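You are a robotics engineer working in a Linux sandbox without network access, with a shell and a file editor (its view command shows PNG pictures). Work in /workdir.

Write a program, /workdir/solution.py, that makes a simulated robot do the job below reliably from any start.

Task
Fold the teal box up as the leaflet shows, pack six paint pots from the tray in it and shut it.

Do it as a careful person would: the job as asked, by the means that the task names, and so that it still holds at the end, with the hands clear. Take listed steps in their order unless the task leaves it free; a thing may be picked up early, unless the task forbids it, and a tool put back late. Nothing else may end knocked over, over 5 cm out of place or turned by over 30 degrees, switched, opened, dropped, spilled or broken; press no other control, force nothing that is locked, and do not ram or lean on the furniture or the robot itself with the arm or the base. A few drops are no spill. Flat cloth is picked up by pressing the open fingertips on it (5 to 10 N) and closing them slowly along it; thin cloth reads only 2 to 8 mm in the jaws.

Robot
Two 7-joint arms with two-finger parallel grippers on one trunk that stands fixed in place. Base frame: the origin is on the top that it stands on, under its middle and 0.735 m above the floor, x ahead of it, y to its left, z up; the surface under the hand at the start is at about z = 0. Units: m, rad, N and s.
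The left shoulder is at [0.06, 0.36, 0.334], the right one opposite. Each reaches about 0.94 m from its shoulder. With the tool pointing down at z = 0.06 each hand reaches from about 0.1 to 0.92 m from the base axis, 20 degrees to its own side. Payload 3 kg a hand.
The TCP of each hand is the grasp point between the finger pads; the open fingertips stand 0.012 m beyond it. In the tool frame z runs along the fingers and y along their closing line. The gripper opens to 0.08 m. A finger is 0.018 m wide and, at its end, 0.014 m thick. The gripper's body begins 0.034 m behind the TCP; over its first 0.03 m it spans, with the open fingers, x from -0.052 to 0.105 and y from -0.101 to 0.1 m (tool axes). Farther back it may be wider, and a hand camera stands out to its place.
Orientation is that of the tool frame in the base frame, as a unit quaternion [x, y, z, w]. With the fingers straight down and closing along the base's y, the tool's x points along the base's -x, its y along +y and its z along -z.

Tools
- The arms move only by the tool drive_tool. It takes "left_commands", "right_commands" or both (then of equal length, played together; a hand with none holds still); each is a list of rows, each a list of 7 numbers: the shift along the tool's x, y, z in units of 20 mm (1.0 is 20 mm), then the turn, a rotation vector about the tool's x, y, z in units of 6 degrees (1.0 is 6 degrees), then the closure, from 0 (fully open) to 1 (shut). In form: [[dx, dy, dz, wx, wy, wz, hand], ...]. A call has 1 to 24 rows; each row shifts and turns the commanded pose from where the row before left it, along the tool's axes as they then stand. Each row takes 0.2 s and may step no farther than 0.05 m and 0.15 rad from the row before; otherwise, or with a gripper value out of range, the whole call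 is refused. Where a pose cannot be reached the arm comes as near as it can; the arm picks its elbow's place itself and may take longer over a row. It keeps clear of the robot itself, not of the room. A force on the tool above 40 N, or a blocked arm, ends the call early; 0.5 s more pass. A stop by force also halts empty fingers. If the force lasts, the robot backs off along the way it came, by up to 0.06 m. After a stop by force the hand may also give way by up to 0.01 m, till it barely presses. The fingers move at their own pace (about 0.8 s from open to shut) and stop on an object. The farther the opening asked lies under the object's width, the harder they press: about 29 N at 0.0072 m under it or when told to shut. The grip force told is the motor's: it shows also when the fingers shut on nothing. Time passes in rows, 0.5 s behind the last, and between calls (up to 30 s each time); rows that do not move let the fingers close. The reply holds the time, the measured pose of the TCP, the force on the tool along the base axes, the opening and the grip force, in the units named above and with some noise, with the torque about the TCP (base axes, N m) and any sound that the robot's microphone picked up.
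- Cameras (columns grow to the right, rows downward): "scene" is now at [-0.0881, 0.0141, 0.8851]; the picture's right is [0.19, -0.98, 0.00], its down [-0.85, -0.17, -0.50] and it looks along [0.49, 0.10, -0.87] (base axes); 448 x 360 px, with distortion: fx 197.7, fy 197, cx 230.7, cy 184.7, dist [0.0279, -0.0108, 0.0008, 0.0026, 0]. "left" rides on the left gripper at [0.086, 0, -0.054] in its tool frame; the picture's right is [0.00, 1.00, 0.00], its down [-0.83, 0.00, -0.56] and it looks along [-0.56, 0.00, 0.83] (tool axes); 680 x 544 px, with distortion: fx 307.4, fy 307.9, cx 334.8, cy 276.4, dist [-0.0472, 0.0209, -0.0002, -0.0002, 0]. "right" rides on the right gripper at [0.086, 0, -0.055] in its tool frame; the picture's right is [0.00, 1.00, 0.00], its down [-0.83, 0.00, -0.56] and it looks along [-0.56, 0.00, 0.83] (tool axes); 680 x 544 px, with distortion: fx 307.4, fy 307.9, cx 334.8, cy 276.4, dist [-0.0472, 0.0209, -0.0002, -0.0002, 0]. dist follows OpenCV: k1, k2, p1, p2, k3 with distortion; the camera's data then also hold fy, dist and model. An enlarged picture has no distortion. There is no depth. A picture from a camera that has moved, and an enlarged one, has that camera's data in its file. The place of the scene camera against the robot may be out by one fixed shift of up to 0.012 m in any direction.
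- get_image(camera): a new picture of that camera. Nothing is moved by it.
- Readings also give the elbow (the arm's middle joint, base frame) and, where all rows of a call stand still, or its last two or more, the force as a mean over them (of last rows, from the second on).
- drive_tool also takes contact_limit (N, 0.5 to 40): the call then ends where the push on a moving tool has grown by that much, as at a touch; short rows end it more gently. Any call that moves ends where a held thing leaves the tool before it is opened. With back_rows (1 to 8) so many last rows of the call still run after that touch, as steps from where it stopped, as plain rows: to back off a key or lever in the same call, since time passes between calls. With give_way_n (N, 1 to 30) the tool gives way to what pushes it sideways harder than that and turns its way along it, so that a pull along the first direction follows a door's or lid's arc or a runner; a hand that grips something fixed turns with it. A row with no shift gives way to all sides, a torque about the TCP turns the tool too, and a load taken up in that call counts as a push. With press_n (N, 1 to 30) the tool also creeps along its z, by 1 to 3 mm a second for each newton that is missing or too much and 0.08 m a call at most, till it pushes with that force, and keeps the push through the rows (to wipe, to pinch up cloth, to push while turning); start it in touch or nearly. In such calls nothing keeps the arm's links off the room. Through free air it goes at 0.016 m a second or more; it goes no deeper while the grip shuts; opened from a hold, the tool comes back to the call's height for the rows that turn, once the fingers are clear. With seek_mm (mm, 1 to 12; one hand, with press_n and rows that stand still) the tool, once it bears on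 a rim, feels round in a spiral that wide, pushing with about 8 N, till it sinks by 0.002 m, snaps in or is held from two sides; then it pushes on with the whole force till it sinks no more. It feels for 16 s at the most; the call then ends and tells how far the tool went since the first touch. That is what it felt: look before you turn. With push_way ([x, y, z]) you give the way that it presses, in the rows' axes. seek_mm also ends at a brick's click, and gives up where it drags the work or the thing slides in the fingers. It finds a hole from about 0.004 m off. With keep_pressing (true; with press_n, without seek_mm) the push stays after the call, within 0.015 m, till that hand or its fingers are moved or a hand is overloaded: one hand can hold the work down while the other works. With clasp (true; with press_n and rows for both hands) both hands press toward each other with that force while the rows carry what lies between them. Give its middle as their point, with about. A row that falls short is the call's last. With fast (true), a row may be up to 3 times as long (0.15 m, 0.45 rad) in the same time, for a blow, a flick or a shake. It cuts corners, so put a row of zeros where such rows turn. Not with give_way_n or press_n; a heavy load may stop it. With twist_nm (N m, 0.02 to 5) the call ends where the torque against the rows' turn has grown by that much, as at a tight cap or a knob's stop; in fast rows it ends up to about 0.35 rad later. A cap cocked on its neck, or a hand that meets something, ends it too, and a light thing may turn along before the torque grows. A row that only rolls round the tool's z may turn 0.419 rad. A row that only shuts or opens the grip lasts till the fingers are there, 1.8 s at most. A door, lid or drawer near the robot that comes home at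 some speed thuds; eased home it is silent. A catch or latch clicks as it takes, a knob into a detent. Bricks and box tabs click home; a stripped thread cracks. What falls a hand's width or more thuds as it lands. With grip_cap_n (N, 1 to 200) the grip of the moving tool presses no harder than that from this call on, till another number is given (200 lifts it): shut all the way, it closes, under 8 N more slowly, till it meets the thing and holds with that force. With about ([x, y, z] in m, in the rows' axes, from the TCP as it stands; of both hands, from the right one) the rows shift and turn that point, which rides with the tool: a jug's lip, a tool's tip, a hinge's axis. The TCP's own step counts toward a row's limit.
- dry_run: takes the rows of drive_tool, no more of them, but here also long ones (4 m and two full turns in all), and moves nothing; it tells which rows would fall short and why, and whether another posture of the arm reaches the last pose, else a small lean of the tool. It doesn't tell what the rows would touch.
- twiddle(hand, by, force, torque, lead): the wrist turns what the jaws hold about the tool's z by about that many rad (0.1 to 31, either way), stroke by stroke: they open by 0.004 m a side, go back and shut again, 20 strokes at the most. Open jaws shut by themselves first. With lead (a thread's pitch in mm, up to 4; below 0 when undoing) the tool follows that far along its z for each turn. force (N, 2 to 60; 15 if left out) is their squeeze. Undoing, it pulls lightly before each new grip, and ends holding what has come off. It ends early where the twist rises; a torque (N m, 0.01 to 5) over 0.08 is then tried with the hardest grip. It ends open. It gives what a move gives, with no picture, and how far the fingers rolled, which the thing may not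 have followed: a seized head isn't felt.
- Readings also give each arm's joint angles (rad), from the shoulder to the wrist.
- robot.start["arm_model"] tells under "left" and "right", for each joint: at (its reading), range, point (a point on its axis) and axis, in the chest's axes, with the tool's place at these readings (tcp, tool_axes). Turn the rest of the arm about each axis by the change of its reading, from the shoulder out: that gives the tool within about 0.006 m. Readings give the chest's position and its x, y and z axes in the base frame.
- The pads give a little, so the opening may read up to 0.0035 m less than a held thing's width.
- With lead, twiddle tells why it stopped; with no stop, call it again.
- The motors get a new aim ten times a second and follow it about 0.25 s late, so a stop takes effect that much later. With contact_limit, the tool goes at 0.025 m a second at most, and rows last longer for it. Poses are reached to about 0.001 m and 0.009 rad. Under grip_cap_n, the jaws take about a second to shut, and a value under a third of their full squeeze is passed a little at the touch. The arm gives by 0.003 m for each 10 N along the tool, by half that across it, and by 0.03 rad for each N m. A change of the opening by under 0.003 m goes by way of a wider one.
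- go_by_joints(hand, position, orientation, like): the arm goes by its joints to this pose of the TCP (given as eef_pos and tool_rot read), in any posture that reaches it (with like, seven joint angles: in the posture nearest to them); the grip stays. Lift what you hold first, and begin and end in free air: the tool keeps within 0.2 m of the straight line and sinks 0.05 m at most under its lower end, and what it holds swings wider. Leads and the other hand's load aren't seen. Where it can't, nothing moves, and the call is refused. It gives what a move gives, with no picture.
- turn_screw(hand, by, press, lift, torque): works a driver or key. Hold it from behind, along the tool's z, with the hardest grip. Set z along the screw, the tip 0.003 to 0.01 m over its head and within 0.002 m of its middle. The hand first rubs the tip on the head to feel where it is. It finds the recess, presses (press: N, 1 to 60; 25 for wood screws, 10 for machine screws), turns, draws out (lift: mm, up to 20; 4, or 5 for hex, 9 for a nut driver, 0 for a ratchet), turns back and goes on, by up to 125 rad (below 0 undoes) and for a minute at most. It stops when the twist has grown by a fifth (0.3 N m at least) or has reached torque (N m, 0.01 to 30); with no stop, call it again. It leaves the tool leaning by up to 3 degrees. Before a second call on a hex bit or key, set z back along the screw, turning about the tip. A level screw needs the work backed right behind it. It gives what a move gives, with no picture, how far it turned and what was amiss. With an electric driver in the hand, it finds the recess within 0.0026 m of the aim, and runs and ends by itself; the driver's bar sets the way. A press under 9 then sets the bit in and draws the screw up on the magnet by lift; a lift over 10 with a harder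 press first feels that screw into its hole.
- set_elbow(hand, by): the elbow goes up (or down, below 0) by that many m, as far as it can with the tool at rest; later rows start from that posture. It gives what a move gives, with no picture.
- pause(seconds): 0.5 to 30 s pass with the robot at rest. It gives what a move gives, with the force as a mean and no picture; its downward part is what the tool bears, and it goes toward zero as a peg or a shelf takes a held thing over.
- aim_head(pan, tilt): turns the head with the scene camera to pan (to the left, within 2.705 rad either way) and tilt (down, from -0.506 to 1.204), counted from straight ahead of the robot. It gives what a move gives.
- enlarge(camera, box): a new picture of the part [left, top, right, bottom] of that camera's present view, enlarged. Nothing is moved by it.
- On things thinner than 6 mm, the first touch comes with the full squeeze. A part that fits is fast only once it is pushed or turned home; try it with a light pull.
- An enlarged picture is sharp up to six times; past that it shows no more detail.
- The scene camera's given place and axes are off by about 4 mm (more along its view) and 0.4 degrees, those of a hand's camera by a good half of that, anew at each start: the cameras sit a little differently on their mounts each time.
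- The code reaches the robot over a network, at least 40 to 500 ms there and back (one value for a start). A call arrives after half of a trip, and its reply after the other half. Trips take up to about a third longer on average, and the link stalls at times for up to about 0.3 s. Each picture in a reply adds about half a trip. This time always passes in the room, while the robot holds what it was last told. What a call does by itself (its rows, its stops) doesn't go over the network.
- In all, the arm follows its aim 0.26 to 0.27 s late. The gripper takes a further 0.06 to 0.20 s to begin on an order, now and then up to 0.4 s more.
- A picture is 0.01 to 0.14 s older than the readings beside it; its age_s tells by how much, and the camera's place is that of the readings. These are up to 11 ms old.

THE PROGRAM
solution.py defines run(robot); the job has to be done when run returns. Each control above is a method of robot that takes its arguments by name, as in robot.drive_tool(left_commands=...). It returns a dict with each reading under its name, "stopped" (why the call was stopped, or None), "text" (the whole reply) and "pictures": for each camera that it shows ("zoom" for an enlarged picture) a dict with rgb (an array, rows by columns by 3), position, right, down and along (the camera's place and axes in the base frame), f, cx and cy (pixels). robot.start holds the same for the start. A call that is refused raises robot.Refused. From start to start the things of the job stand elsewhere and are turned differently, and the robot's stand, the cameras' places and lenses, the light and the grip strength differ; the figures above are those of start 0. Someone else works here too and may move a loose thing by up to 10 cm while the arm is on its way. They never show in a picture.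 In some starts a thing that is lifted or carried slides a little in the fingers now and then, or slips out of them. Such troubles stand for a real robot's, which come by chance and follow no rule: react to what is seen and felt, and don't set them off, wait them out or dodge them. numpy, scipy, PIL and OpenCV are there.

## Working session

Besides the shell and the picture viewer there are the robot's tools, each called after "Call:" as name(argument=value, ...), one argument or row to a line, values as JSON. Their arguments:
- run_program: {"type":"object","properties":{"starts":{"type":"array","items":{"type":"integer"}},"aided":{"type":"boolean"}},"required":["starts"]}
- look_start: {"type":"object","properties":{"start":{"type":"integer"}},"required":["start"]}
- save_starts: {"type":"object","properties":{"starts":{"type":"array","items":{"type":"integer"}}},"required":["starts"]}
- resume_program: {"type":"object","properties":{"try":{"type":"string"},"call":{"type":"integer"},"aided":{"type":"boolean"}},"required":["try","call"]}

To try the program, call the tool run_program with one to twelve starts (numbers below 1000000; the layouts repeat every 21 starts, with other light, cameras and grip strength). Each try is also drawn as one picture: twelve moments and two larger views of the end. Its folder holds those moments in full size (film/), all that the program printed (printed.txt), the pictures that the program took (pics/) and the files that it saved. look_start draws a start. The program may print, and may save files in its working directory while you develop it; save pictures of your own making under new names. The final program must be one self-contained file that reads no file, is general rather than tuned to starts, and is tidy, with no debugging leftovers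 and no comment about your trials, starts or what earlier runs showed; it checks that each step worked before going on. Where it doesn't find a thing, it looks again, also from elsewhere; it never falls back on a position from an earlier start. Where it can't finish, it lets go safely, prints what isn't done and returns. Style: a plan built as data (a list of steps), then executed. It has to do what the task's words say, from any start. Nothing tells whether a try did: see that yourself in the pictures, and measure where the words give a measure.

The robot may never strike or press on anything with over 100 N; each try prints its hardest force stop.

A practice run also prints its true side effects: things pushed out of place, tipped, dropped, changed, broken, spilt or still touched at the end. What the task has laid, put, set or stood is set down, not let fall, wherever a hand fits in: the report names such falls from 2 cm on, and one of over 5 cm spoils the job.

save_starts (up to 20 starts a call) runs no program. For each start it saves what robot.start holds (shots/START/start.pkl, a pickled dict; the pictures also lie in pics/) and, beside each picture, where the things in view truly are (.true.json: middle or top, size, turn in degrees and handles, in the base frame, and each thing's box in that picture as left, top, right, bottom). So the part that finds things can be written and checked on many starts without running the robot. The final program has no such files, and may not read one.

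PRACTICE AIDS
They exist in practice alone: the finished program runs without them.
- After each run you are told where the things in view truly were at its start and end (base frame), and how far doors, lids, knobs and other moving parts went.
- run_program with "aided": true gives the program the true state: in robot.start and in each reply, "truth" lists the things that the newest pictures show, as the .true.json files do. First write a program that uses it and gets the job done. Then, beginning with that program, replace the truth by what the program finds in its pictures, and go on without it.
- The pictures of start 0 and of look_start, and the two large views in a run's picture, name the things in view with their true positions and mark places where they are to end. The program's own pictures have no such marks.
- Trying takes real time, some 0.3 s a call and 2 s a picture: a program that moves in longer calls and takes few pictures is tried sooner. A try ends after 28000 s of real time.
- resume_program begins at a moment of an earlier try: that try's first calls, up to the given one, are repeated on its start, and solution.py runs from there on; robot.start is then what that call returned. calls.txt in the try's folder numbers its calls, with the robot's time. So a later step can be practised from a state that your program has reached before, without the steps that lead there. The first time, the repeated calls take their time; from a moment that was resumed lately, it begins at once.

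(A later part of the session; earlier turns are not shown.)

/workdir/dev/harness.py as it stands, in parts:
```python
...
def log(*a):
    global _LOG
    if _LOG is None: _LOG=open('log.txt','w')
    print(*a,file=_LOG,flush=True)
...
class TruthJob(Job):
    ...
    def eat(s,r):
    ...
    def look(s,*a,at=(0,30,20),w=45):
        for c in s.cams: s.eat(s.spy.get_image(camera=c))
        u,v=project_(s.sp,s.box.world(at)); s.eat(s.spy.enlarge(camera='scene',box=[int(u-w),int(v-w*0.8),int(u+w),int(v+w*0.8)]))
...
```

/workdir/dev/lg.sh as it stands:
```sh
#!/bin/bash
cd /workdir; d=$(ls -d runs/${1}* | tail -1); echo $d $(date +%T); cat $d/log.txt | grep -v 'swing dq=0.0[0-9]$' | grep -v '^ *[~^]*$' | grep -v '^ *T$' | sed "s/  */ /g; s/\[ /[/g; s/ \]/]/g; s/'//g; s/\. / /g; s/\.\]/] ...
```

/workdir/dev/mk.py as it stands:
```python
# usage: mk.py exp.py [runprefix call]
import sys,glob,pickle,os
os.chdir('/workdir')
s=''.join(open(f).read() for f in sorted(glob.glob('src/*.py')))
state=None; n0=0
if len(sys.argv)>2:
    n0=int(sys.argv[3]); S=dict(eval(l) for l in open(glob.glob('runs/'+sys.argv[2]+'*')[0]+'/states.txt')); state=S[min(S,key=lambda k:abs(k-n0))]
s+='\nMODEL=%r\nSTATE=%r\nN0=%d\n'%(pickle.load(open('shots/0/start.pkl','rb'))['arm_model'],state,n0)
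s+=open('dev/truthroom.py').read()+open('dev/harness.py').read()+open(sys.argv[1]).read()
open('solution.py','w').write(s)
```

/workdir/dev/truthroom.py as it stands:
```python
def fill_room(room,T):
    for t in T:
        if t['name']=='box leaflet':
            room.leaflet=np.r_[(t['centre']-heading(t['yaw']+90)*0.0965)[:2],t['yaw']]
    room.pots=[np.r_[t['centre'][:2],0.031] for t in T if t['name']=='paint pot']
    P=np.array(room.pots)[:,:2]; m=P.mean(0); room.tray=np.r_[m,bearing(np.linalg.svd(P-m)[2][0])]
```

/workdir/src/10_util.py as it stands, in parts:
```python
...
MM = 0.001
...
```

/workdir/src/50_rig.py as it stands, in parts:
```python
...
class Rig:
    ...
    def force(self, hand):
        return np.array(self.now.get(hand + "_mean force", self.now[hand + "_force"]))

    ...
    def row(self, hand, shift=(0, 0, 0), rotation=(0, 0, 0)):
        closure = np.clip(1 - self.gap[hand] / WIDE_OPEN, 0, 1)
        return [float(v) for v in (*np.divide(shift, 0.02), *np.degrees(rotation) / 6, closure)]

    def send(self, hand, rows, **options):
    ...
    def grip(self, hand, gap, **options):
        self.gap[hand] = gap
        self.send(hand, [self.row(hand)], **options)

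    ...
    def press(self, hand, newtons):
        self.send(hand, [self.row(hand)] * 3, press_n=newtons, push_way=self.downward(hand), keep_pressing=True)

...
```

Call:
resume_program(
  try="038_start11",
  call=220,
  aided=true,
)

```text
start 11: the program ran to its end; ended at 461 s after 21 calls; force stops 0; side effects: paint box right back ear is still touched; paint box left back ear is still touched; paint box roll is still touched; picture: runs/055_start11/film.png
truly, at the start (base frame, m): teal box middle [0.196, 0.149, 0.002], turned -61.0 degrees; paint pot middle [0.165, -0.119, 0.018], turned -57.0 degrees; teal box inside top [0.197, 0.15, 0.003], turned -61.0 degrees; paint pot middle [0.257, -0.151, 0.018], turned -55.0 degrees; paint pot middle [0.101, -0.149, 0.018], turned -85.0 degrees; paint pot middle [0.13, -0.21, 0.018], turned -71.0 degrees; paint pot middle [0.193, -0.181, 0.018], turned -83.0 degrees; paint pot middle [0.228, -0.09, 0.018], turned -69.0 degrees; folded blue t-shirt middle [0.326, -0.467, 0.031], turned -89.0 degrees; folded green t-shirt middle [0.328, -0.463, 0.01], turned -91.0 degrees; box leaflet middle [0.641, 0.166, 0.133], turned -101.0 degrees; teal box right lid wing middle [0.421, 0.161, 0.002], turned to 0.0 degrees (shut 90.0, open 0.0); teal box right back ear middle [0.338, 0.103, 0.002], turned to 0.0 degrees (shut 90.0, open 0.0)
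truly, at the end (base frame, m): teal box middle [0.355, 0.202, 0.001], turned -2.0 degrees; paint pot middle [0.165, -0.119, 0.018], turned -57.0 degrees; teal box inside top [0.355, 0.204, 0.003], turned -2.0 degrees; paint pot middle [0.257, -0.151, 0.018], turned -55.0 degrees; paint pot middle [0.101, -0.149, 0.018], turned -85.0 degrees; paint pot middle [0.13, -0.21, 0.018], turned -71.0 degrees; paint pot middle [0.193, -0.181, 0.018], turned -83.0 degrees; paint pot middle [0.228, -0.09, 0.018], turned -69.0 degrees; teal box front wall middle [0.352, 0.126, 0.027], turned to 90.6 degrees (shut 90.0, open 0.0); teal box inner wall middle [0.353, 0.133, 0.03], turned to 109.4 degrees (shut 90.0, open 0.0); teal box wall top middle [0.352, 0.129, 0.054], turned to 68.9 degrees (shut 90.0, open 0.0); teal box right front ear middle [0.407, 0.127, 0.027], turned to 90.2 degrees (shut 90.0, open 0.0); teal box back wall middle [0.359, 0.304, 0.002], turned to 0.2 degrees (shut 90.0, open 0.0); teal box left front ear middle [0.298, 0.131, 0.027], turned to 90.2 degrees (shut 90.0, open 0.0); teal box right back ear middle [0.415, 0.28, 0.027], turned to 75.5 degrees (shut 90.0, open 0.0); teal box left back ear middle [0.303, 0.285, 0.026], turned to 74.9 degrees (shut 90.0, open 0.0)
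truly, parts that move: teal box right lid wing turns from 90 (shut) to 0 (open) degrees: 0 at the start, 0 to 0 on the way, 0 at the end; teal box right back ear turns from 90 (shut) to 0 (open) degrees: 0 at the start, 0 to 75.8 on the way, 75.5 at the end; teal box inner wall turns from 90 (shut) to 0 (open) degrees: 129.9 at the start, 101 to 129.9 on the way, 109.4 at the end; teal box front wall turns from 90 (shut) to 0 (open) degrees: 90.6 at the start, 90 to 90.6 on the way, 90.6 at the end; teal box wall top turns from 90 (shut) to 0 (open) degrees: 37.7 at the start, 37.7 to 71.3 on the way, 68.9 at the end; teal box back wall turns from 90 (shut) to 0 (open) degrees: 0.2 at the start, 0.2 to 0.2 on the way, 0.2 at the end; teal box right front ear turns from 90 (shut) to 0 (open) degrees: 90.1 at the start, 89.6 to 90.7 on the way, 90.2 at the end; teal box left front ear turns from 90 (shut) to 0 (open) degrees: 90.1 at the start, 89.6 to 90.7 on the way, 90.2 at the end
```

```bash
cd /workdir; dev/lg.sh
```

```text
runs/055_start11 21:06:59
222 t439 r [0.6 -73.2 31.2] F [-1 -6.1 11.9] M o9.9 h12
 T @[0.355 0.201 -2] IW=124 FW=91 WT=53 RFE=90 LFE=90 LBE=75 RBE=76
 16.8 [90.6, 52.8, 123.7]
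224 t441 l [0.9 92.9 53.3] F [-1.6 8.3 11.7] M o44.9 h12
 T @[0.355 0.201 -2] IW=121 WT=57 RBE=73 LBE=73
226 t444 r [1.2 -72.4 22.8] F [-2.9 -11.6 22.4] M o9.8 h12
 T @[0.355 0.201 -2] IW=119 WT=59
 9.6 [90.5, 59.3, 119.2]
228 t446 r [1.4 -70.1 21.6] F [-1.9 -6.7 27.1] M o14.7 h13
 T @[0.355 0.201 -2] IW=101 WT=71 RBE=74 LBE=74
 15.8 [90.0, 71.2, 101.1]
230 t448 r [1.3 -72.8 22] F [0.4 -5.6 13.2] M o9.1 h13
 T @[0.355 0.202 -2] IW=111 WT=69
 28.0 [90.3, 69.1, 110.9]
232 t451 r [1.5 -73.6 21.9] F [-2.7 -12.8 26.2] M o9.1 h12
 T @[0.355 0.202 -2]
 28.3 [90.4, 69.1, 110.9]
234 t454 r [1.5 -72.4 21.5] F [-3.9 -13.1 27.4] M o12.0 h12
 T @[0.355 0.202 -2] IW=110
 0.2 [90.5, 69.0, 109.5]
236 t457 r [1.5 -73.4 22] F [0.8 -6.7 12.8] M o8.8 h12
 T @[0.355 0.202 -2]
 30.6 [90.3, 69.9, 110.2]
238 t459 r [1.7 -72.2 21.8] F [-1.6 -10.2 24.4] M o14.5 h12
 T @[0.355 0.202 -2]
 0.0 [90.6, 68.9, 109.4]
240 t460 r [1.5 -72 21.7] F [-3.5 -10.6 29.5] M o36.3 h12
 T @[0.355 0.202 -2]
 0.0 [90.6, 68.9, 109.4]
```

```bash
cd /workdir; cat > dev/x.py <<'E'
def main(j):
    r=j.rig; h='right'
    def L(): j.eat(j.spy.get_image(camera='right')); f=[j.box.folds[k] for k in('front wall','wall top','inner wall')]; log('   ',r.now[h+'_grip_force'],f,round(sum(f),1))
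    r.check_aim=lambda h:None
    t=r.take; r.take=lambda reply,may_stop=False:t(reply,True)
    def P(gs,n=26,dy=0,**o):
        rows=[]
        for g in gs: r.gap[h]=g; rows.append(r.row(h,dy*MM/len(gs)*j.box.axes[:,1]@r.aim[h][1]))
        r.send(h,rows,press_n=n,keep_pressing=True,**o)
    P([0]*8,14,grip_cap_n=14); L()
    r.gap['left']=47; r.press('left',12); j.look()
    P([0]*12,29,-2); L()
    for cap in (14,10,7,18,12):
        if 'click' in r.heard: break
        P([0]*6,30,-1,grip_cap_n=cap); L()
    P([14]*5,29,grip_cap_n=200); L()
    r.grip(h,36); L()
E
python3 dev/mk.py dev/x.py 038 220
```

```text
(no output)
```

Call:
resume_program(
  try="038_start11",
  call=220,
  aided=true,
)

```text
start 11: the program ran to its end; ended at 458 s after 21 calls; force stops 0; side effects: paint box right back ear is still touched; paint box left back ear is still touched; paint box roll is still touched; picture: runs/056_start11/film.png
truly, at the start (base frame, m): teal box middle [0.196, 0.149, 0.002], turned -61.0 degrees; paint pot middle [0.165, -0.119, 0.018], turned -57.0 degrees; teal box inside top [0.197, 0.15, 0.003], turned -61.0 degrees; paint pot middle [0.257, -0.151, 0.018], turned -55.0 degrees; paint pot middle [0.101, -0.149, 0.018], turned -85.0 degrees; paint pot middle [0.13, -0.21, 0.018], turned -71.0 degrees; paint pot middle [0.193, -0.181, 0.018], turned -83.0 degrees; paint pot middle [0.228, -0.09, 0.018], turned -69.0 degrees; folded blue t-shirt middle [0.326, -0.467, 0.031], turned -89.0 degrees; folded green t-shirt middle [0.328, -0.463, 0.01], turned -91.0 degrees; box leaflet middle [0.641, 0.166, 0.133], turned -101.0 degrees; teal box right lid wing middle [0.421, 0.161, 0.002], turned to 0.0 degrees (shut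 90.0, open 0.0); teal box right back ear middle [0.338, 0.103, 0.002], turned to 0.0 degrees (shut 90.0, open 0.0)
truly, at the end (base frame, m): teal box middle [0.355, 0.201, 0.001], turned -2.0 degrees; paint pot middle [0.165, -0.119, 0.018], turned -57.0 degrees; teal box inside top [0.355, 0.203, 0.003], turned -2.0 degrees; paint pot middle [0.257, -0.151, 0.018], turned -55.0 degrees; paint pot middle [0.101, -0.149, 0.018], turned -85.0 degrees; paint pot middle [0.13, -0.21, 0.018], turned -71.0 degrees; paint pot middle [0.193, -0.181, 0.018], turned -83.0 degrees; paint pot middle [0.228, -0.09, 0.018], turned -69.0 degrees; teal box front wall middle [0.352, 0.124, 0.027], turned to 89.6 degrees (shut 90.0, open 0.0); teal box inner wall middle [0.353, 0.132, 0.03], turned to 106.1 degrees (shut 90.0, open 0.0); teal box wall top middle [0.352, 0.127, 0.054], turned to 70.5 degrees (shut 90.0, open 0.0); teal box right front ear middle [0.407, 0.125, 0.027], turned to 89.6 degrees (shut 90.0, open 0.0); teal box back wall middle [0.359, 0.303, 0.002], turned to 0.2 degrees (shut 90.0, open 0.0); teal box left front ear middle [0.298, 0.13, 0.026], turned to 89.6 degrees (shut 90.0, open 0.0); teal box right back ear middle [0.415, 0.28, 0.026], turned to 74.3 degrees (shut 90.0, open 0.0); teal box left back ear middle [0.303, 0.284, 0.026], turned to 73.7 degrees (shut 90.0, open 0.0)
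truly, parts that move: teal box right lid wing turns from 90 (shut) to 0 (open) degrees: 0 at the start, 0 to 0 on the way, 0 at the end; teal box right back ear turns from 90 (shut) to 0 (open) degrees: 0 at the start, 0 to 75.8 on the way, 74.3 at the end; teal box inner wall turns from 90 (shut) to 0 (open) degrees: 129.9 at the start, 106.1 to 129.9 on the way, 106.1 at the end; teal box front wall turns from 90 (shut) to 0 (open) degrees: 90.6 at the start, 89.6 to 90.6 on the way, 89.6 at the end; teal box wall top turns from 90 (shut) to 0 (open) degrees: 37.7 at the start, 37.7 to 70.5 on the way, 70.5 at the end; teal box back wall turns from 90 (shut) to 0 (open) degrees: 0.2 at the start, 0.2 to 0.2 on the way, 0.2 at the end; teal box right front ear turns from 90 (shut) to 0 (open) degrees: 90.1 at the start, 89.6 to 90.1 on the way, 89.6 at the end; teal box left front ear turns from 90 (shut) to 0 (open) degrees: 90.1 at the start, 89.6 to 90.1 on the way, 89.6 at the end
```

```bash
cd /workdir; dev/lg.sh
```

```text
runs/056_start11 21:09:04
222 t439 r [0.6 -72.6 30.5] F [-0.8 -4.1 12.9] M o10.9 h12
 T @[0.355 0.201 -2] IW=124 FW=91 WT=51 RFE=90 LFE=90 LBE=75 RBE=76
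 10.9 [90.6, 50.6, 124.3] 265.5
224 t440 l [0.6 93 52.9] F [-1.5 7.4 11.7] M o44.1 h13
 T @[0.355 0.201 -2] IW=122 WT=56 LBE=73 RBE=73
226 t444 r [1.3 -72.8 22.7] F [-2.2 -8.5 30] M o8.7 h12
 T @[0.355 0.202 -2] IW=119 WT=60
 12.9 [90.5, 60.3, 119.1] 269.9
228 t446 r [1.4 -73.8 22.6] F [-3.2 -6.1 28.6] M o8.7 h13
 T @[0.355 0.202 -2]
 13.1 [90.5, 60.7, 118.8] 270.0
230 t448 r [1.5 -73.8 22.6] F [-3.7 -4 29.9] M o8.7 h12
 T @[0.355 0.202 -2]
 13.1 [90.5, 60.9, 118.6] 270.0
232 t450 r [1.6 -73.9 22.4] F [-1.8 1 29.6] M o9.2 h12
 T @[0.355 0.201 -2] IW=116 WT=63
 9.4 [90.3, 63.4, 116.3] 270.0
234 t452 r [1.5 -73 22.2] F [-1.3 4.8 28] M o9.0 h13
 T @[0.355 0.201 -2]
 16.9 [90.2, 64.5, 115.3] 270.0
236 t454 r [1.5 -73 21.8] F [-2 5.1 28.3] M o9.1 h13
 T @[0.355 0.201 -2] IW=113 WT=67
 13.2 [90.1, 67.2, 112.7] 270.0
238 t456 r [1.7 -73.2 21.5] F [-1.6 4.9 28.8] M o14.1 h12
 T @[0.355 0.201 -2] IW=107 WT=70 RBE=74
 0.9 [89.7, 70.0, 106.7] 266.4
240 t458 r [1.6 -73.4 21.4] F [-1.3 5.1 28.3] M o36.1 h12
 T @[0.355 0.201 -2]
 0.1 [89.6, 70.5, 106.1] 266.2
```

```bash
cd /workdir; cat > dev/x.py <<'E'
def main(j):
    r=j.rig; h='right'
    def L(): j.eat(j.spy.get_image(camera='right')); f=[j.box.folds[k] for k in('front wall','wall top','inner wall')]; log('   ',r.now[h+'_grip_force'],f,round(sum(f),1))
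    r.check_aim=lambda h:None; globals()['MOM']=True
    t=r.take; r.take=lambda reply,may_stop=False:t(reply,True)
    def P(gs,n=26,dy=0,tilt=0,**o):
        rows=[]; B=r.aim[h][1].T@j.box.axes
        for g in gs: r.gap[h]=g; rows.append(r.row(h,dy*MM/len(gs)*B[:,1],-np.radians(tilt)/len(gs)*B[:,0]))
        r.send(h,rows,press_n=n,keep_pressing=True,about=[0,0,-0.034],**o)
    P([10]*7+[13]*5,26); L()
    r.gap['left']=47; r.press('left',12); j.look()
    for k in range(5):
        if 'click' in r.heard: break
        P([13]*5,28,0,1.5); L()
    P([20]*5,29); L()
    r.grip(h,36); L()
E
python3 dev/mk.py dev/x.py 038 220
```

```text
(no output)
```

Call:
resume_program(
  try="038_start11",
  call=220,
  aided=true,
)

```text
start 11: the program ran to its end; ended at 455 s after 19 calls; force stops 0; side effects: paint box right back ear is still touched; paint box left back ear is still touched; paint box roll is still touched; picture: runs/057_start11/film.png
truly, at the start (base frame, m): teal box middle [0.196, 0.149, 0.002], turned -61.0 degrees; paint pot middle [0.165, -0.119, 0.018], turned -57.0 degrees; teal box inside top [0.197, 0.15, 0.003], turned -61.0 degrees; paint pot middle [0.257, -0.151, 0.018], turned -55.0 degrees; paint pot middle [0.101, -0.149, 0.018], turned -85.0 degrees; paint pot middle [0.13, -0.21, 0.018], turned -71.0 degrees; paint pot middle [0.193, -0.181, 0.018], turned -83.0 degrees; paint pot middle [0.228, -0.09, 0.018], turned -69.0 degrees; folded blue t-shirt middle [0.326, -0.467, 0.031], turned -89.0 degrees; folded green t-shirt middle [0.328, -0.463, 0.01], turned -91.0 degrees; box leaflet middle [0.641, 0.166, 0.133], turned -101.0 degrees; teal box right lid wing middle [0.421, 0.161, 0.002], turned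 to 0.0 degrees (shut 90.0, open 0.0); teal box right back ear middle [0.338, 0.103, 0.002], turned to 0.0 degrees (shut 90.0, open 0.0)
truly, at the end (base frame, m): teal box middle [0.355, 0.202, 0.001], turned -2.0 degrees; paint pot middle [0.165, -0.119, 0.018], turned -57.0 degrees; teal box inside top [0.355, 0.203, 0.003], turned -2.0 degrees; paint pot middle [0.257, -0.151, 0.018], turned -55.0 degrees; paint pot middle [0.101, -0.149, 0.018], turned -85.0 degrees; paint pot middle [0.13, -0.21, 0.018], turned -71.0 degrees; paint pot middle [0.193, -0.181, 0.018], turned -83.0 degrees; paint pot middle [0.228, -0.09, 0.018], turned -69.0 degrees; teal box front wall middle [0.352, 0.125, 0.027], turned to 90.0 degrees (shut 90.0, open 0.0); teal box inner wall middle [0.352, 0.134, 0.03], turned to 104.9 degrees (shut 90.0, open 0.0); teal box wall top middle [0.352, 0.128, 0.054], turned to 70.1 degrees (shut 90.0, open 0.0); teal box right front ear middle [0.407, 0.126, 0.027], turned to 89.6 degrees (shut 90.0, open 0.0); teal box back wall middle [0.359, 0.304, 0.002], turned to 0.2 degrees (shut 90.0, open 0.0); teal box left front ear middle [0.298, 0.13, 0.027], turned to 89.6 degrees (shut 90.0, open 0.0); teal box left back ear middle [0.302, 0.285, 0.027], turned to 74.4 degrees (shut 90.0, open 0.0); teal box right back ear middle [0.415, 0.28, 0.027], turned to 75.0 degrees (shut 90.0, open 0.0)
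truly, parts that move: teal box right lid wing turns from 90 (shut) to 0 (open) degrees: 0 at the start, 0 to 0 on the way, 0 at the end; teal box right back ear turns from 90 (shut) to 0 (open) degrees: 0 at the start, 0 to 76 on the way, 75 at the end; teal box inner wall turns from 90 (shut) to 0 (open) degrees: 129.9 at the start, 104.8 to 129.9 on the way, 104.9 at the end; teal box front wall turns from 90 (shut) to 0 (open) degrees: 90.6 at the start, 90 to 90.6 on the way, 90 at the end; teal box wall top turns from 90 (shut) to 0 (open) degrees: 37.7 at the start, 37.7 to 70.2 on the way, 70.1 at the end; teal box back wall turns from 90 (shut) to 0 (open) degrees: 0.2 at the start, 0.2 to 0.2 on the way, 0.2 at the end; teal box right front ear turns from 90 (shut) to 0 (open) degrees: 90.1 at the start, 89.6 to 90.1 on the way, 89.6 at the end; teal box left front ear turns from 90 (shut) to 0 (open) degrees: 90.1 at the start, 89.6 to 90.1 on the way, 89.6 at the end
```

```bash
cd /workdir; dev/lg.sh
```

```text
runs/057_start11 21:10:48
222 t440 r [1.4 -71.6 21.9] F [-2.5 -7.5 22.1] M [0.09 0.26 0] o13.6 h12
 T @[0.355 0.202 -2] FW=90 IW=107 WT=67 RFE=90 LFE=90 LBE=75 RBE=76
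 3.2 [90.3, 67.4, 106.9] 264.6
224 t442 l [0.8 90.7 54.8] F [-0.5 5.4 13.8] M [-0.04 -0.01 -0.01] o44.8 h24
 T @[0.355 0.202 -2] IW=105 WT=69
226 t444 r [1.4 -71.4 21.7] F [-2.9 -7.8 29.3] M [0.4 0.11 0.06] o13.7 h11
 T @[0.355 0.202 -2] RBE=75
 4.0 [90.5, 69.3, 104.8] 264.6
228 t446 r [1.6 -71.4 21.6] F [-1.7 -5.7 28.2] M [0.36 0.48 -0.08] o13.7 h14
 T @[0.355 0.202 -2]
 4.5 [90.5, 69.3, 105.0] 264.8
230 t448 r [1.8 -71.4 21.7] F [0.9 -4.6 29.6] M [0.53 0.46 0.17] o14.1 h14
 T @[0.355 0.202 -2]
 5.3 [90.5, 69.2, 105.2] 264.9
232 t450 r [1.9 -71.5 21.7] F [-0.6 -0.7 26.7] M [0.53 0.34 0.05] o14.3 h13
 T @[0.355 0.202 -2]
 7.0 [90.5, 69.0, 105.6] 265.1
234 t452 r [1.8 -71.8 21.8] F [-0.6 0.2 27.8] M [0.54 0.34 0.07] o14.5 h13
 T @[0.355 0.202 -2] IW=106
 7.5 [90.5, 68.9, 106.1] 265.5
236 t454 r [1.8 -72.3 21.5] F [-0.3 -1.7 29.4] M [0.11 0.35 -0.06] o19.2 h13
 T @[0.355 0.202 -2]
 0.0 [90.1, 70.1, 104.9] 265.1
238 t455 r [1.8 -72.3 21.5] F [-0.6 -1.9 31.5] M [0.07 0.36 -0.02] o35.5 h13
 T @[0.355 0.202 -2]
 0.0 [90.0, 70.1, 104.9] 265.0
```

```bash
cd /workdir; cat > dev/x.py <<'E'
def main(j):
    r=j.rig; h='right'
    def L(): j.eat(j.spy.get_image(camera='right')); f=[j.box.folds[k] for k in('front wall','wall top','inner wall')]; log('   ',r.now[h+'_grip_force'],f,round(sum(f),1))
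    r.check_aim=lambda h:None; globals()['MOM']=True
    t=r.take; r.take=lambda reply,may_stop=False:t(reply,True)
    def P(gs,n=26,dy=0,tilt=0,dz=0,**o):
        rows=[]; B=r.aim[h][1].T@j.box.axes
        for g in gs: r.gap[h]=g; rows.append(r.row(h,MM/len(gs)*(dy*B[:,1]+dz*B[:,2]),-np.radians(tilt)/len(gs)*B[:,0]))
        r.send(h,rows,**(dict(press_n=n,keep_pressing=True) if n else {}),**o)
    P([0]*8,14,-2,3,grip_cap_n=12); L()
    r.gap['left']=47; r.press('left',12); j.look()
    P([0]*12,30,-2); L()
    for k in range(4):
        if 'click' in r.heard: break
        P([0]*5,0,dz=-1.2); L()
    for cap in (9,7):
        if 'click' in r.heard: break
        P([0]*5,0,grip_cap_n=cap); L()
    P([20]*5,29,grip_cap_n=200); L()
    r.grip(h,36); L()
E
python3 dev/mk.py dev/x.py 038 220
```

```text
(no output)
```

Call:
resume_program(
  try="038_start11",
  call=220,
  aided=true,
)

```text
start 11: the program ran to its end; ended at 459 s after 23 calls; force stops 0; side effects: paint box right back ear is still touched; paint box left back ear is still touched; paint box roll is still touched; picture: runs/058_start11/film.png
truly, at the start (base frame, m): teal box middle [0.196, 0.149, 0.002], turned -61.0 degrees; paint pot middle [0.165, -0.119, 0.018], turned -57.0 degrees; teal box inside top [0.197, 0.15, 0.003], turned -61.0 degrees; paint pot middle [0.257, -0.151, 0.018], turned -55.0 degrees; paint pot middle [0.101, -0.149, 0.018], turned -85.0 degrees; paint pot middle [0.13, -0.21, 0.018], turned -71.0 degrees; paint pot middle [0.193, -0.181, 0.018], turned -83.0 degrees; paint pot middle [0.228, -0.09, 0.018], turned -69.0 degrees; folded blue t-shirt middle [0.326, -0.467, 0.031], turned -89.0 degrees; folded green t-shirt middle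 [0.328, -0.463, 0.01], turned -91.0 degrees; box leaflet middle [0.641, 0.166, 0.133], turned -101.0 degrees; teal box right lid wing middle [0.421, 0.161, 0.002], turned to 0.0 degrees (shut 90.0, open 0.0); teal box right back ear middle [0.338, 0.103, 0.002], turned to 0.0 degrees (shut 90.0, open 0.0)
truly, at the end (base frame, m): teal box middle [0.355, 0.201, 0.001], turned -2.0 degrees; paint pot middle [0.165, -0.119, 0.018], turned -57.0 degrees; teal box inside top [0.355, 0.203, 0.003], turned -2.0 degrees; paint pot middle [0.257, -0.151, 0.018], turned -55.0 degrees; paint pot middle [0.101, -0.149, 0.018], turned -85.0 degrees; paint pot middle [0.13, -0.21, 0.018], turned -71.0 degrees; paint pot middle [0.193, -0.181, 0.018], turned -83.0 degrees; paint pot middle [0.228, -0.09, 0.018], turned -69.0 degrees; teal box front wall middle [0.352, 0.125, 0.027], turned to 89.8 degrees (shut 90.0, open 0.0); teal box inner wall middle [0.353, 0.132, 0.03], turned to 108.4 degrees (shut 90.0, open 0.0); teal box wall top middle [0.352, 0.128, 0.054], turned to 69.9 degrees (shut 90.0, open 0.0); teal box right front ear middle [0.407, 0.126, 0.027], turned to 89.6 degrees (shut 90.0, open 0.0); teal box back wall middle [0.359, 0.303, 0.002], turned to 0.2 degrees (shut 90.0, open 0.0); teal box left front ear middle [0.298, 0.13, 0.026], turned to 89.6 degrees (shut 90.0, open 0.0); teal box right back ear middle [0.415, 0.279, 0.027], turned to 74.8 degrees (shut 90.0, open 0.0); teal box left back ear middle [0.303, 0.284, 0.026], turned to 74.3 degrees (shut 90.0, open 0.0)
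truly, parts that move: teal box right lid wing turns from 90 (shut) to 0 (open) degrees: 0 at the start, 0 to 0 on the way, 0 at the end; teal box right back ear turns from 90 (shut) to 0 (open) degrees: 0 at the start, 0 to 75.8 on the way, 74.8 at the end; teal box inner wall turns from 90 (shut) to 0 (open) degrees: 129.9 at the start, 108.4 to 129.9 on the way, 108.4 at the end; teal box front wall turns from 90 (shut) to 0 (open) degrees: 90.6 at the start, 89.8 to 90.6 on the way, 89.8 at the end; teal box wall top turns from 90 (shut) to 0 (open) degrees: 37.7 at the start, 37.7 to 69.9 on the way, 69.9 at the end; teal box back wall turns from 90 (shut) to 0 (open) degrees: 0.2 at the start, 0.2 to 0.2 on the way, 0.2 at the end; teal box right front ear turns from 90 (shut) to 0 (open) degrees: 90.1 at the start, 89.6 to 90.1 on the way, 89.6 at the end; teal box left front ear turns from 90 (shut) to 0 (open) degrees: 90.1 at the start, 89.6 to 90.1 on the way, 89.6 at the end
```

```bash
cd /workdir; dev/lg.sh
```

```text
runs/058_start11 21:12:52
222 t439 r [1 -72.5 25.2] F [0.2 1.1 9.2] M [0.1 -0.01 -0.03] o12.4 h13
 T @[0.355 0.201 -2] FW=91 IW=125 WT=51 RFE=90 LFE=90 LBE=75 RBE=76
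 7.2 [90.6, 51.2, 124.6] 266.4
224 t441 l [0.7 92.8 53] F [-1 7.1 11.8] M [-0.01 0.05 -0.01] o44.0 h12
 T @[0.355 0.201 -2] IW=122 WT=56 LBE=73 RBE=73
226 t444 r [0.8 -72.3 22.8] F [-2.9 -2.5 29.8] M [-0.24 0.19 -0.12] o10.9 h13
 T @[0.355 0.201 -2] IW=120 WT=58
 8.6 [90.5, 58.1, 119.8] 268.4
228 t446 r [0.9 -72.3 22.7] F [-2.3 -2.3 31.3] M [-0.3 0.23 -0.12] o10.9 h12
 T @[0.355 0.201 -2]
 8.8 [90.4, 58.9, 119.1] 268.4
230 t448 r [1.1 -72.6 22.8] F [-3.7 -3.5 32.6] M [-0.29 0.21 -0.14] o11.0 h12
 T @[0.355 0.201 -2] IW=118 WT=61
 9.1 [90.3, 60.6, 117.6] 268.5
232 t450 r [1.2 -72.6 22.3] F [-1.5 -2.5 34.4] M [-0.3 0.27 -0.17] o11.2 h13
 T @[0.355 0.201 -2] IW=113 WT=65
 9.7 [90.1, 65.3, 113.0] 268.4
234 t452 r [1.1 -72.5 21.6] F [-2.1 -3.4 35] M [-0.35 0.28 -0.2] o11.3 h12
 T @[0.355 0.201 -2] IW=109 WT=70
 10.2 [89.9, 69.5, 108.9] 268.3
236 t453 r [1.1 -72.6 21.6] F [-1.8 -3.7 35.6] M [-0.29 0.25 -0.16] o11.3 h12
 T @[0.355 0.201 -2] RBE=75 LBE=74
 10.3 [89.9, 69.5, 108.9] 268.3
238 t455 r [1.2 -72.6 21.6] F [-2 -4 35.7] M [-0.29 0.28 -0.12] o11.3 h12
 T @[0.355 0.201 -2]
 9.8 [89.9, 69.5, 108.9] 268.3
240 t458 r [1.2 -72.3 21.5] F [-0.4 -0.1 28.8] M [0.06 0.35 -0.05] o20.3 h13
 T @[0.355 0.201 -2]
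 0.1 [89.8, 69.8, 108.5] 268.1
242 t459 r [1.2 -72.4 21.6] F [-0.5 0.1 28.5] M [0.04 0.38 0.02] o36.1 h13
 T @[0.355 0.201 -2]
 0.1 [89.8, 69.9, 108.4] 268.1
```

```bash
cd /workdir; python3 - <<'E'
s=open('dev/x.py').read()
s=s[:s.index("    P([0]*8")]+'''    P([0]*8,14,grip_cap_n=14); L()
    r.gap['left']=47; r.press('left',12); j.look()
    P([0]*12,30,-4); L()
    for k in range(7):
        if 'click' in r.heard or r.force(h)[2]>36.5: break
        P([0]*5,0,dz=-1.2); L()
    for cap in (20,28):
        if 'click' in r.heard: break
        P([0]*5,0,grip_cap_n=cap); L()
    P([20]*5,29,grip_cap_n=200); L()
    r.grip(h,36); L()
'''
open('dev/x.py','w').write(s)
E
python3 dev/mk.py dev/x.py 038 220
```

```text
(no output)
```

Call:
resume_program(
  try="038_start11",
  call=220,
  aided=true,
)

```text
start 11: the program ran to its end; ended at 465 s after 29 calls; force stops 1, the hardest at 41 N; side effects: paint box right back ear is still touched; paint box left back ear is still touched; paint box roll is still touched; picture: runs/059_start11/film.png
truly, at the start (base frame, m): teal box middle [0.196, 0.149, 0.002], turned -61.0 degrees; paint pot middle [0.165, -0.119, 0.018], turned -57.0 degrees; teal box inside top [0.197, 0.15, 0.003], turned -61.0 degrees; paint pot middle [0.257, -0.151, 0.018], turned -55.0 degrees; paint pot middle [0.101, -0.149, 0.018], turned -85.0 degrees; paint pot middle [0.13, -0.21, 0.018], turned -71.0 degrees; paint pot middle [0.193, -0.181, 0.018], turned -83.0 degrees; paint pot middle [0.228, -0.09, 0.018], turned -69.0 degrees; folded blue t-shirt middle [0.326, -0.467, 0.031], turned -89.0 degrees; folded green t-shirt middle [0.328, -0.463, 0.01], turned -91.0 degrees; box leaflet middle [0.641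, 0.166, 0.133], turned -101.0 degrees; teal box right lid wing middle [0.421, 0.161, 0.002], turned to 0.0 degrees (shut 90.0, open 0.0); teal box right back ear middle [0.338, 0.103, 0.002], turned to 0.0 degrees (shut 90.0, open 0.0)
truly, at the end (base frame, m): teal box middle [0.356, 0.201, 0.002], turned -2.0 degrees; paint pot middle [0.165, -0.119, 0.018], turned -57.0 degrees; teal box inside top [0.356, 0.203, 0.003], turned -2.0 degrees; paint pot middle [0.257, -0.151, 0.018], turned -55.0 degrees; paint pot middle [0.101, -0.149, 0.018], turned -85.0 degrees; paint pot middle [0.13, -0.21, 0.018], turned -71.0 degrees; paint pot middle [0.193, -0.181, 0.018], turned -83.0 degrees; paint pot middle [0.228, -0.09, 0.018], turned -69.0 degrees; teal box inner wall middle [0.353, 0.132, 0.027], turned to 91.9 degrees (shut 90.0, open 0.0); teal box front wall middle [0.352, 0.125, 0.027], turned to 90.6 degrees (shut 90.0, open 0.0); teal box wall top middle [0.353, 0.129, 0.053], turned to 88.4 degrees (shut 90.0, open 0.0); teal box right front ear middle [0.407, 0.126, 0.027], turned to 90.2 degrees (shut 90.0, open 0.0); teal box back wall middle [0.36, 0.303, 0.002], turned to 0.1 degrees (shut 90.0, open 0.0); teal box left front ear middle [0.298, 0.13, 0.027], turned to 90.2 degrees (shut 90.0, open 0.0); teal box right back ear middle [0.415, 0.28, 0.027], turned to 73.8 degrees (shut 90.0, open 0.0); teal box left back ear middle [0.302, 0.285, 0.027], turned to 73.2 degrees (shut 90.0, open 0.0)
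truly, parts that move: teal box right lid wing turns from 90 (shut) to 0 (open) degrees: 0 at the start, 0 to 0 on the way, 0 at the end; teal box right back ear turns from 90 (shut) to 0 (open) degrees: 0 at the start, 0 to 75.8 on the way, 73.8 at the end; teal box inner wall turns from 90 (shut) to 0 (open) degrees: 129.9 at the start, 91.9 to 129.9 on the way, 91.9 at the end; teal box front wall turns from 90 (shut) to 0 (open) degrees: 90.6 at the start, 89.9 to 90.6 on the way, 90.6 at the end; teal box wall top turns from 90 (shut) to 0 (open) degrees: 37.7 at the start, 37.7 to 88.4 on the way, 88.4 at the end; teal box back wall turns from 90 (shut) to 0 (open) degrees: 0.2 at the start, 0.1 to 0.2 on the way, 0.1 at the end; teal box right front ear turns from 90 (shut) to 0 (open) degrees: 90.1 at the start, 89.6 to 90.2 on the way, 90.2 at the end; teal box left front ear turns from 90 (shut) to 0 (open) degrees: 90.1 at the start, 89.6 to 90.2 on the way, 90.2 at the end
```

```bash
cd /workdir; dev/lg.sh
```

```text
runs/059_start11 21:15:39
222 t439 r [0.6 -72.6 30.6] F [-0.8 -4 12.8] M [-0.01 -0 -0.03] o10.9 h12
 T @[0.355 0.201 -2] IW=124 FW=91 WT=51 RFE=90 LFE=90 LBE=75 RBE=76
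 10.9 [90.6, 50.6, 124.3] 265.5
224 t440 l [0.6 93 52.9] F [-1.5 7.4 11.7] M [0.04 0.06 -0.03] o44.1 h13
 T @[0.355 0.201 -2] IW=122 WT=56 LBE=73 RBE=73
226 t444 r [1.4 -72.8 22.6] F [-2.8 -6.5 31.4] M [-0.31 0.19 -0.16] o8.7 h12
 T @[0.355 0.201 -2] IW=119 WT=60
 12.9 [90.5, 60.4, 119.1] 270.0
228 t446 r [1.4 -72.8 22.6] F [-1.6 -6 30.1] M [-0.28 0.08 -0.13] o8.7 h13
 T @[0.355 0.201 -2]
 13.1 [90.5, 60.8, 118.7] 270.0
230 t448 r [1.5 -72.8 22.5] F [-4.2 -7.6 32.8] M [-0.28 0.15 -0.14] o8.8 h12
 T @[0.355 0.201 -2] IW=118 WT=62
 13.2 [90.4, 62.1, 117.5] 270.0
232 t450 r [1.6 -72.8 22.2] F [-2.8 -5.1 36.5] M [-0.39 0.13 -0.18] o8.8 h13
 T @[0.355 0.202 -2] IW=115 WT=64
 13.6 [90.3, 64.5, 115.2] 270.0
234 t451 r [1.7 -73.8 22.1] F [-2.8 -5.6 36] M [-0.39 0.24 -0.17] o8.8 h13
 T @[0.355 0.202 -2] IW=114 WT=66
 13.1 [90.2, 66.0, 113.8] 270.0
236 t453 r [1.5 -74.3 20.6] F [-0.5 -2.1 1.7] M [-0.01 0.1 -0.1] o9.3 h7 stopped in row 5 (right hand): the force on the tool passed its limit at 41 N (the readings are from after the stop); the commanded pose is now the measured one
 T @[0.355 0.201 -2] IW=101 WT=79
 14.4 [90.0, 79.3, 101.1] 270.4
238 t455 r [1.7 -73.2 20.6] F [-1.8 -4.9 3.6] M [-0 0.07 0.01] o9.3 h6
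 T @[0.355 0.201 -2]
 14.0 [90.0, 79.1, 101.3] 270.4
240 t457 r [1.7 -73.2 20.7] F [-0.6 -1.7 5.3] M [0.02 0.15 0.04] o9.3 h6
 T @[0.355 0.201 -2]
 13.9 [89.9, 79.1, 101.3] 270.3
242 t459 r [1.7 -73.2 20.7] F [-0.6 -2.7 5.1] M [0.01 0 0.07] o9.1 h6
 T @[0.355 0.201 -2]
 28.4 [89.9, 79.0, 101.4] 270.3
244 t461 r [1.7 -73.2 20.7] F [-0.4 -2.4 5.3] M [-0.06 0.03 -0.1] o9.1 h6
 T @[0.355 0.201 -2]
 29.0 [89.9, 78.9, 101.5] 270.3
246 t463 r [2 -71.6 19.5] F [-4.9 -7.6 20.9] M [0.32 0 0.09] o20.3 h6 heard: click, click
 T @[0.355 0.201 -2] IW=92 WT=88
 0.0 [90.6, 88.4, 91.9] 270.9
248 t464 r [2 -71.6 19.5] F [-6.1 -9 29.1] M [0.25 0.06 0.04] o36.1 h6
 T @[0.356 0.201 -2]
 0.0 [90.6, 88.4, 91.9] 270.9
```

```bash
cd /workdir; python3 - <<'E'
s=open('dev/x.py').read()
s=s[:s.index("    P([0]*8")]+'''    P([10]*7+[14]*5,26); L()
    r.gap['left']=47; r.press('left',12); j.look()
    P([14]*4+[0]*7,18,-2,grip_cap_n=26); L()
    P([0]*8,30); L()
    P([0]*6,30,grip_cap_n=13); L()
    for k in range(3):
        if 'click' in r.heard or r.force(h)[2]>35: break
        P([0]*5,0,dz=-1.2); L()
    P([20]*8,29,grip_cap_n=200); L()
    r.grip(h,36); L()
'''
open('dev/x.py','w').write(s)
E
python3 dev/mk.py dev/x.py 038 220
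```

```text
(no output)
```

Call:
resume_program(
  try="038_start11",
  call=220,
  aided=true,
)

```text
start 11: the program ran to its end; ended at 460 s after 21 calls; force stops 0; side effects: paint box right back ear is still touched; paint box left back ear is still touched; paint box roll is still touched; picture: runs/060_start11/film.png
truly, at the start (base frame, m): teal box middle [0.196, 0.149, 0.002], turned -61.0 degrees; paint pot middle [0.165, -0.119, 0.018], turned -57.0 degrees; teal box inside top [0.197, 0.15, 0.003], turned -61.0 degrees; paint pot middle [0.257, -0.151, 0.018], turned -55.0 degrees; paint pot middle [0.101, -0.149, 0.018], turned -85.0 degrees; paint pot middle [0.13, -0.21, 0.018], turned -71.0 degrees; paint pot middle [0.193, -0.181, 0.018], turned -83.0 degrees; paint pot middle [0.228, -0.09, 0.018], turned -69.0 degrees; folded blue t-shirt middle [0.326, -0.467, 0.031], turned -89.0 degrees; folded green t-shirt middle [0.328, -0.463, 0.01], turned -91.0 degrees; box leaflet middle [0.641, 0.166, 0.133], turned -101.0 degrees; teal box right lid wing middle [0.421, 0.161, 0.002], turned to 0.0 degrees (shut 90.0, open 0.0); teal box right back ear middle [0.338, 0.103, 0.002], turned to 0.0 degrees (shut 90.0, open 0.0)
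truly, at the end (base frame, m): teal box middle [0.355, 0.202, 0.001], turned -2.0 degrees; paint pot middle [0.165, -0.119, 0.018], turned -57.0 degrees; teal box inside top [0.355, 0.204, 0.003], turned -2.0 degrees; paint pot middle [0.257, -0.151, 0.018], turned -55.0 degrees; paint pot middle [0.101, -0.149, 0.018], turned -85.0 degrees; paint pot middle [0.13, -0.21, 0.018], turned -71.0 degrees; paint pot middle [0.193, -0.181, 0.018], turned -83.0 degrees; paint pot middle [0.228, -0.09, 0.018], turned -69.0 degrees; teal box inner wall middle [0.353, 0.132, 0.027], turned to 92.0 degrees (shut 90.0, open 0.0); teal box front wall middle [0.352, 0.126, 0.027], turned to 90.6 degrees (shut 90.0, open 0.0); teal box wall top middle [0.353, 0.13, 0.053], turned to 88.4 degrees (shut 90.0, open 0.0); teal box right front ear middle [0.407, 0.127, 0.027], turned to 90.1 degrees (shut 90.0, open 0.0); teal box back wall middle [0.359, 0.304, 0.002], turned to 0.2 degrees (shut 90.0, open 0.0); teal box left front ear middle [0.298, 0.131, 0.027], turned to 90.1 degrees (shut 90.0, open 0.0); teal box left back ear middle [0.302, 0.285, 0.027], turned to 75.2 degrees (shut 90.0, open 0.0); teal box right back ear middle [0.415, 0.28, 0.027], turned to 76.0 degrees (shut 90.0, open 0.0)
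truly, parts that move: teal box right lid wing turns from 90 (shut) to 0 (open) degrees: 0 at the start, 0 to 0 on the way, 0 at the end; teal box right back ear turns from 90 (shut) to 0 (open) degrees: 0 at the start, 0 to 76.4 on the way, 76 at the end; teal box inner wall turns from 90 (shut) to 0 (open) degrees: 129.9 at the start, 92 to 129.9 on the way, 92 at the end; teal box front wall turns from 90 (shut) to 0 (open) degrees: 90.6 at the start, 90 to 90.6 on the way, 90.6 at the end; teal box wall top turns from 90 (shut) to 0 (open) degrees: 37.7 at the start, 37.7 to 88.4 on the way, 88.4 at the end; teal box back wall turns from 90 (shut) to 0 (open) degrees: 0.2 at the start, 0.2 to 0.2 on the way, 0.2 at the end; teal box right front ear turns from 90 (shut) to 0 (open) degrees: 90.1 at the start, 89.6 to 90.2 on the way, 90.1 at the end; teal box left front ear turns from 90 (shut) to 0 (open) degrees: 90.1 at the start, 89.6 to 91 on the way, 90.1 at the end
```

```bash
cd /workdir; dev/lg.sh
```

```text
runs/060_start11 21:17:32
222 t440 r [1.5 -72.6 21.9] F [-2.4 -9.8 23.5] M [0.45 0.22 0.09] o13.8 h12
 T @[0.355 0.202 -2] FW=90 IW=108 WT=70 RFE=90 LFE=90 LBE=76 RBE=76
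 0.0 [90.0, 69.5, 107.5] 267.0
224 t442 l [0.8 91.5 54.6] F [0.3 6.1 13.7] M [0.01 -0.11 -0.01] o45.6 h25
 T @[0.355 0.202 -2] LFE=91 LBE=74 RBE=75
226 t446 r [1.6 -73.4 21.9] F [-1.3 -5.4 20.2] M [-0.07 0.13 -0.06] o9.2 h13
 T @[0.355 0.202 -2] IW=110 LFE=90
 29.7 [90.2, 70.6, 109.5] 270.3
228 t448 r [1.6 -73.4 21.8] F [-2.5 -7.4 29.1] M [-0.18 0.3 -0.01] o9.2 h13
 T @[0.355 0.202 -2] WT=71
 29.5 [90.2, 70.7, 109.4] 270.3
230 t450 r [1.7 -73.3 21.8] F [-2.5 -6.8 29.9] M [-0.12 0.41 -0.07] o9.2 h13
 T @[0.355 0.202 -2]
 29.7 [90.2, 70.8, 109.3] 270.3
232 t452 r [1.7 -73.3 21.8] F [-2.8 -7.3 31.3] M [-0.16 0.22 -0.15] o9.2 h13
 T @[0.355 0.202 -2]
 29.7 [90.3, 71.0, 109.2] 270.5
234 t454 r [1.8 -73.2 21.8] F [-3.7 -9.1 32.3] M [-0.18 0.1 -0.1] o9.2 h13
 T @[0.355 0.202 -2]
 29.7 [90.3, 71.2, 109.0] 270.5
236 t456 r [1.8 -73.2 21.7] F [-1.8 -8.8 35.1] M [-0.2 0.16 -0.13] o9.2 h12
 T @[0.355 0.202 -2]
 29.4 [90.3, 71.5, 108.6] 270.4
238 t459 r [1.8 -71.4 19.5] F [-0.5 -4.1 28.8] M [0.15 0.3 0] o19.7 h13 heard: click, click
 T @[0.355 0.202 -2] IW=92 WT=88 RBE=76
 0.1 [90.6, 88.4, 92.0] 271.0
240 t460 r [1.8 -71.4 19.5] F [-1.3 -5.2 30] M [0.18 0.16 0.01] o36.1 h12
 T @[0.355 0.202 -2]
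 0.1 [90.6, 88.4, 92.0] 271.0
```

```bash
cd /workdir
cat > dev/t14.py <<'E'
import numpy as np
from scipy import optimize
def clear(v):
    P=v[:12].reshape(6,2); A=v[12:18]; out=[]
    for i in range(6):
        d=np.array([np.cos(A[i]),np.sin(A[i])]); n=np.array([-d[1],d[0]])
        C=np.array([P[i]+s*46.5*d+t*10*n for s in(-1,1) for t in(-1,1)])
        out+=list(82.4-abs(C[:,0]))+list(C[:,1]+68.4)+list(69-C[:,1])
        out+=[51.5+4-abs(P[i,0]),P[i,1]+37+4,40+4-P[i,1]]
        for k in range(i):
            r=P[k]-P[i]; out.append(np.hypot(*r)-38-1)
            q=np.array([abs(abs(r@d)-30)-7.5,abs(r@n)-9]); out.append(np.hypot(*np.maximum(q,0))+min(q.max(),0)-19)
    return np.array(out)
rng=np.random.default_rng(0); R=[]
for _ in range(40):
    G=np.array([(x,y) for x in(-44,0,44) for y in(-24,24)])[rng.permutation(6)]
    v=np.r_[(G+rng.normal(0,6,(6,2))).ravel(),rng.uniform(0,3.14,6),0]
    r=optimize.minimize(lambda v:-v[-1],v,constraints=dict(type='ineq',fun=lambda v:clear(v)-v[-1]),method='SLSQP',options=dict(maxiter=60))
    R.append((clear(r.x).min(),r.x))
for c,x in sorted(R,key=lambda a:-a[0])[:6]: print(round(c,1),np.round(x[:12].reshape(6,2)).tolist(),np.round(np.degrees(x[12:18])%180))
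E
python3 dev/t14.py; python3 - <<'E'
import cv2,numpy as np
ims=[cv2.resize(cv2.imread(f'/workdir/shots/{i}/pics/000_scene.png'),(392,315)) for i in range(20)]
cv2.imwrite('/workdir/my/m.jpg',np.vstack([np.hstack(ims[i:i+5]) for i in range(0,20,5)]),[1,90])
E
```

```text
4.8 [[-27.0, 39.0], [-51.0, 2.0], [-6.0, 1.0], [-30.0, -36.0], [40.0, 19.0], [30.0, -24.0]] [160. 110.  46. 167. 120.  15.]
4.7 [[-7.0, 14.0], [15.0, -24.0], [-33.0, -26.0], [51.0, 1.0], [-51.0, 17.0], [30.0, 39.0]] [  8. 168. 140.  83.  68. 167.]
4.4 [[-32.0, 40.0], [-51.0, 1.0], [-15.0, -23.0], [7.0, 18.0], [51.0, 18.0], [33.0, -31.0]] [  0. 112.  37.  17. 113.  32.]
4.3 [[30.0, 40.0], [-8.0, 20.0], [8.0, -20.0], [-35.0, -28.0], [51.0, -17.0], [-51.0, 18.0]] [  5. 127.  36. 142. 112.  68.]
4.2 [[51.0, 16.0], [32.0, -37.0], [-10.0, -27.0], [8.0, 20.0], [-34.0, 30.0], [-51.0, -13.0]] [112.   0.  39. 122.  34. 112.]
4.1 [[13.0, -37.0], [-51.0, 18.0], [-34.0, -30.0], [-4.0, 24.0], [51.0, -18.0], [40.0, 24.0]] [164.  68.  34.  48.  90.  48.]
```

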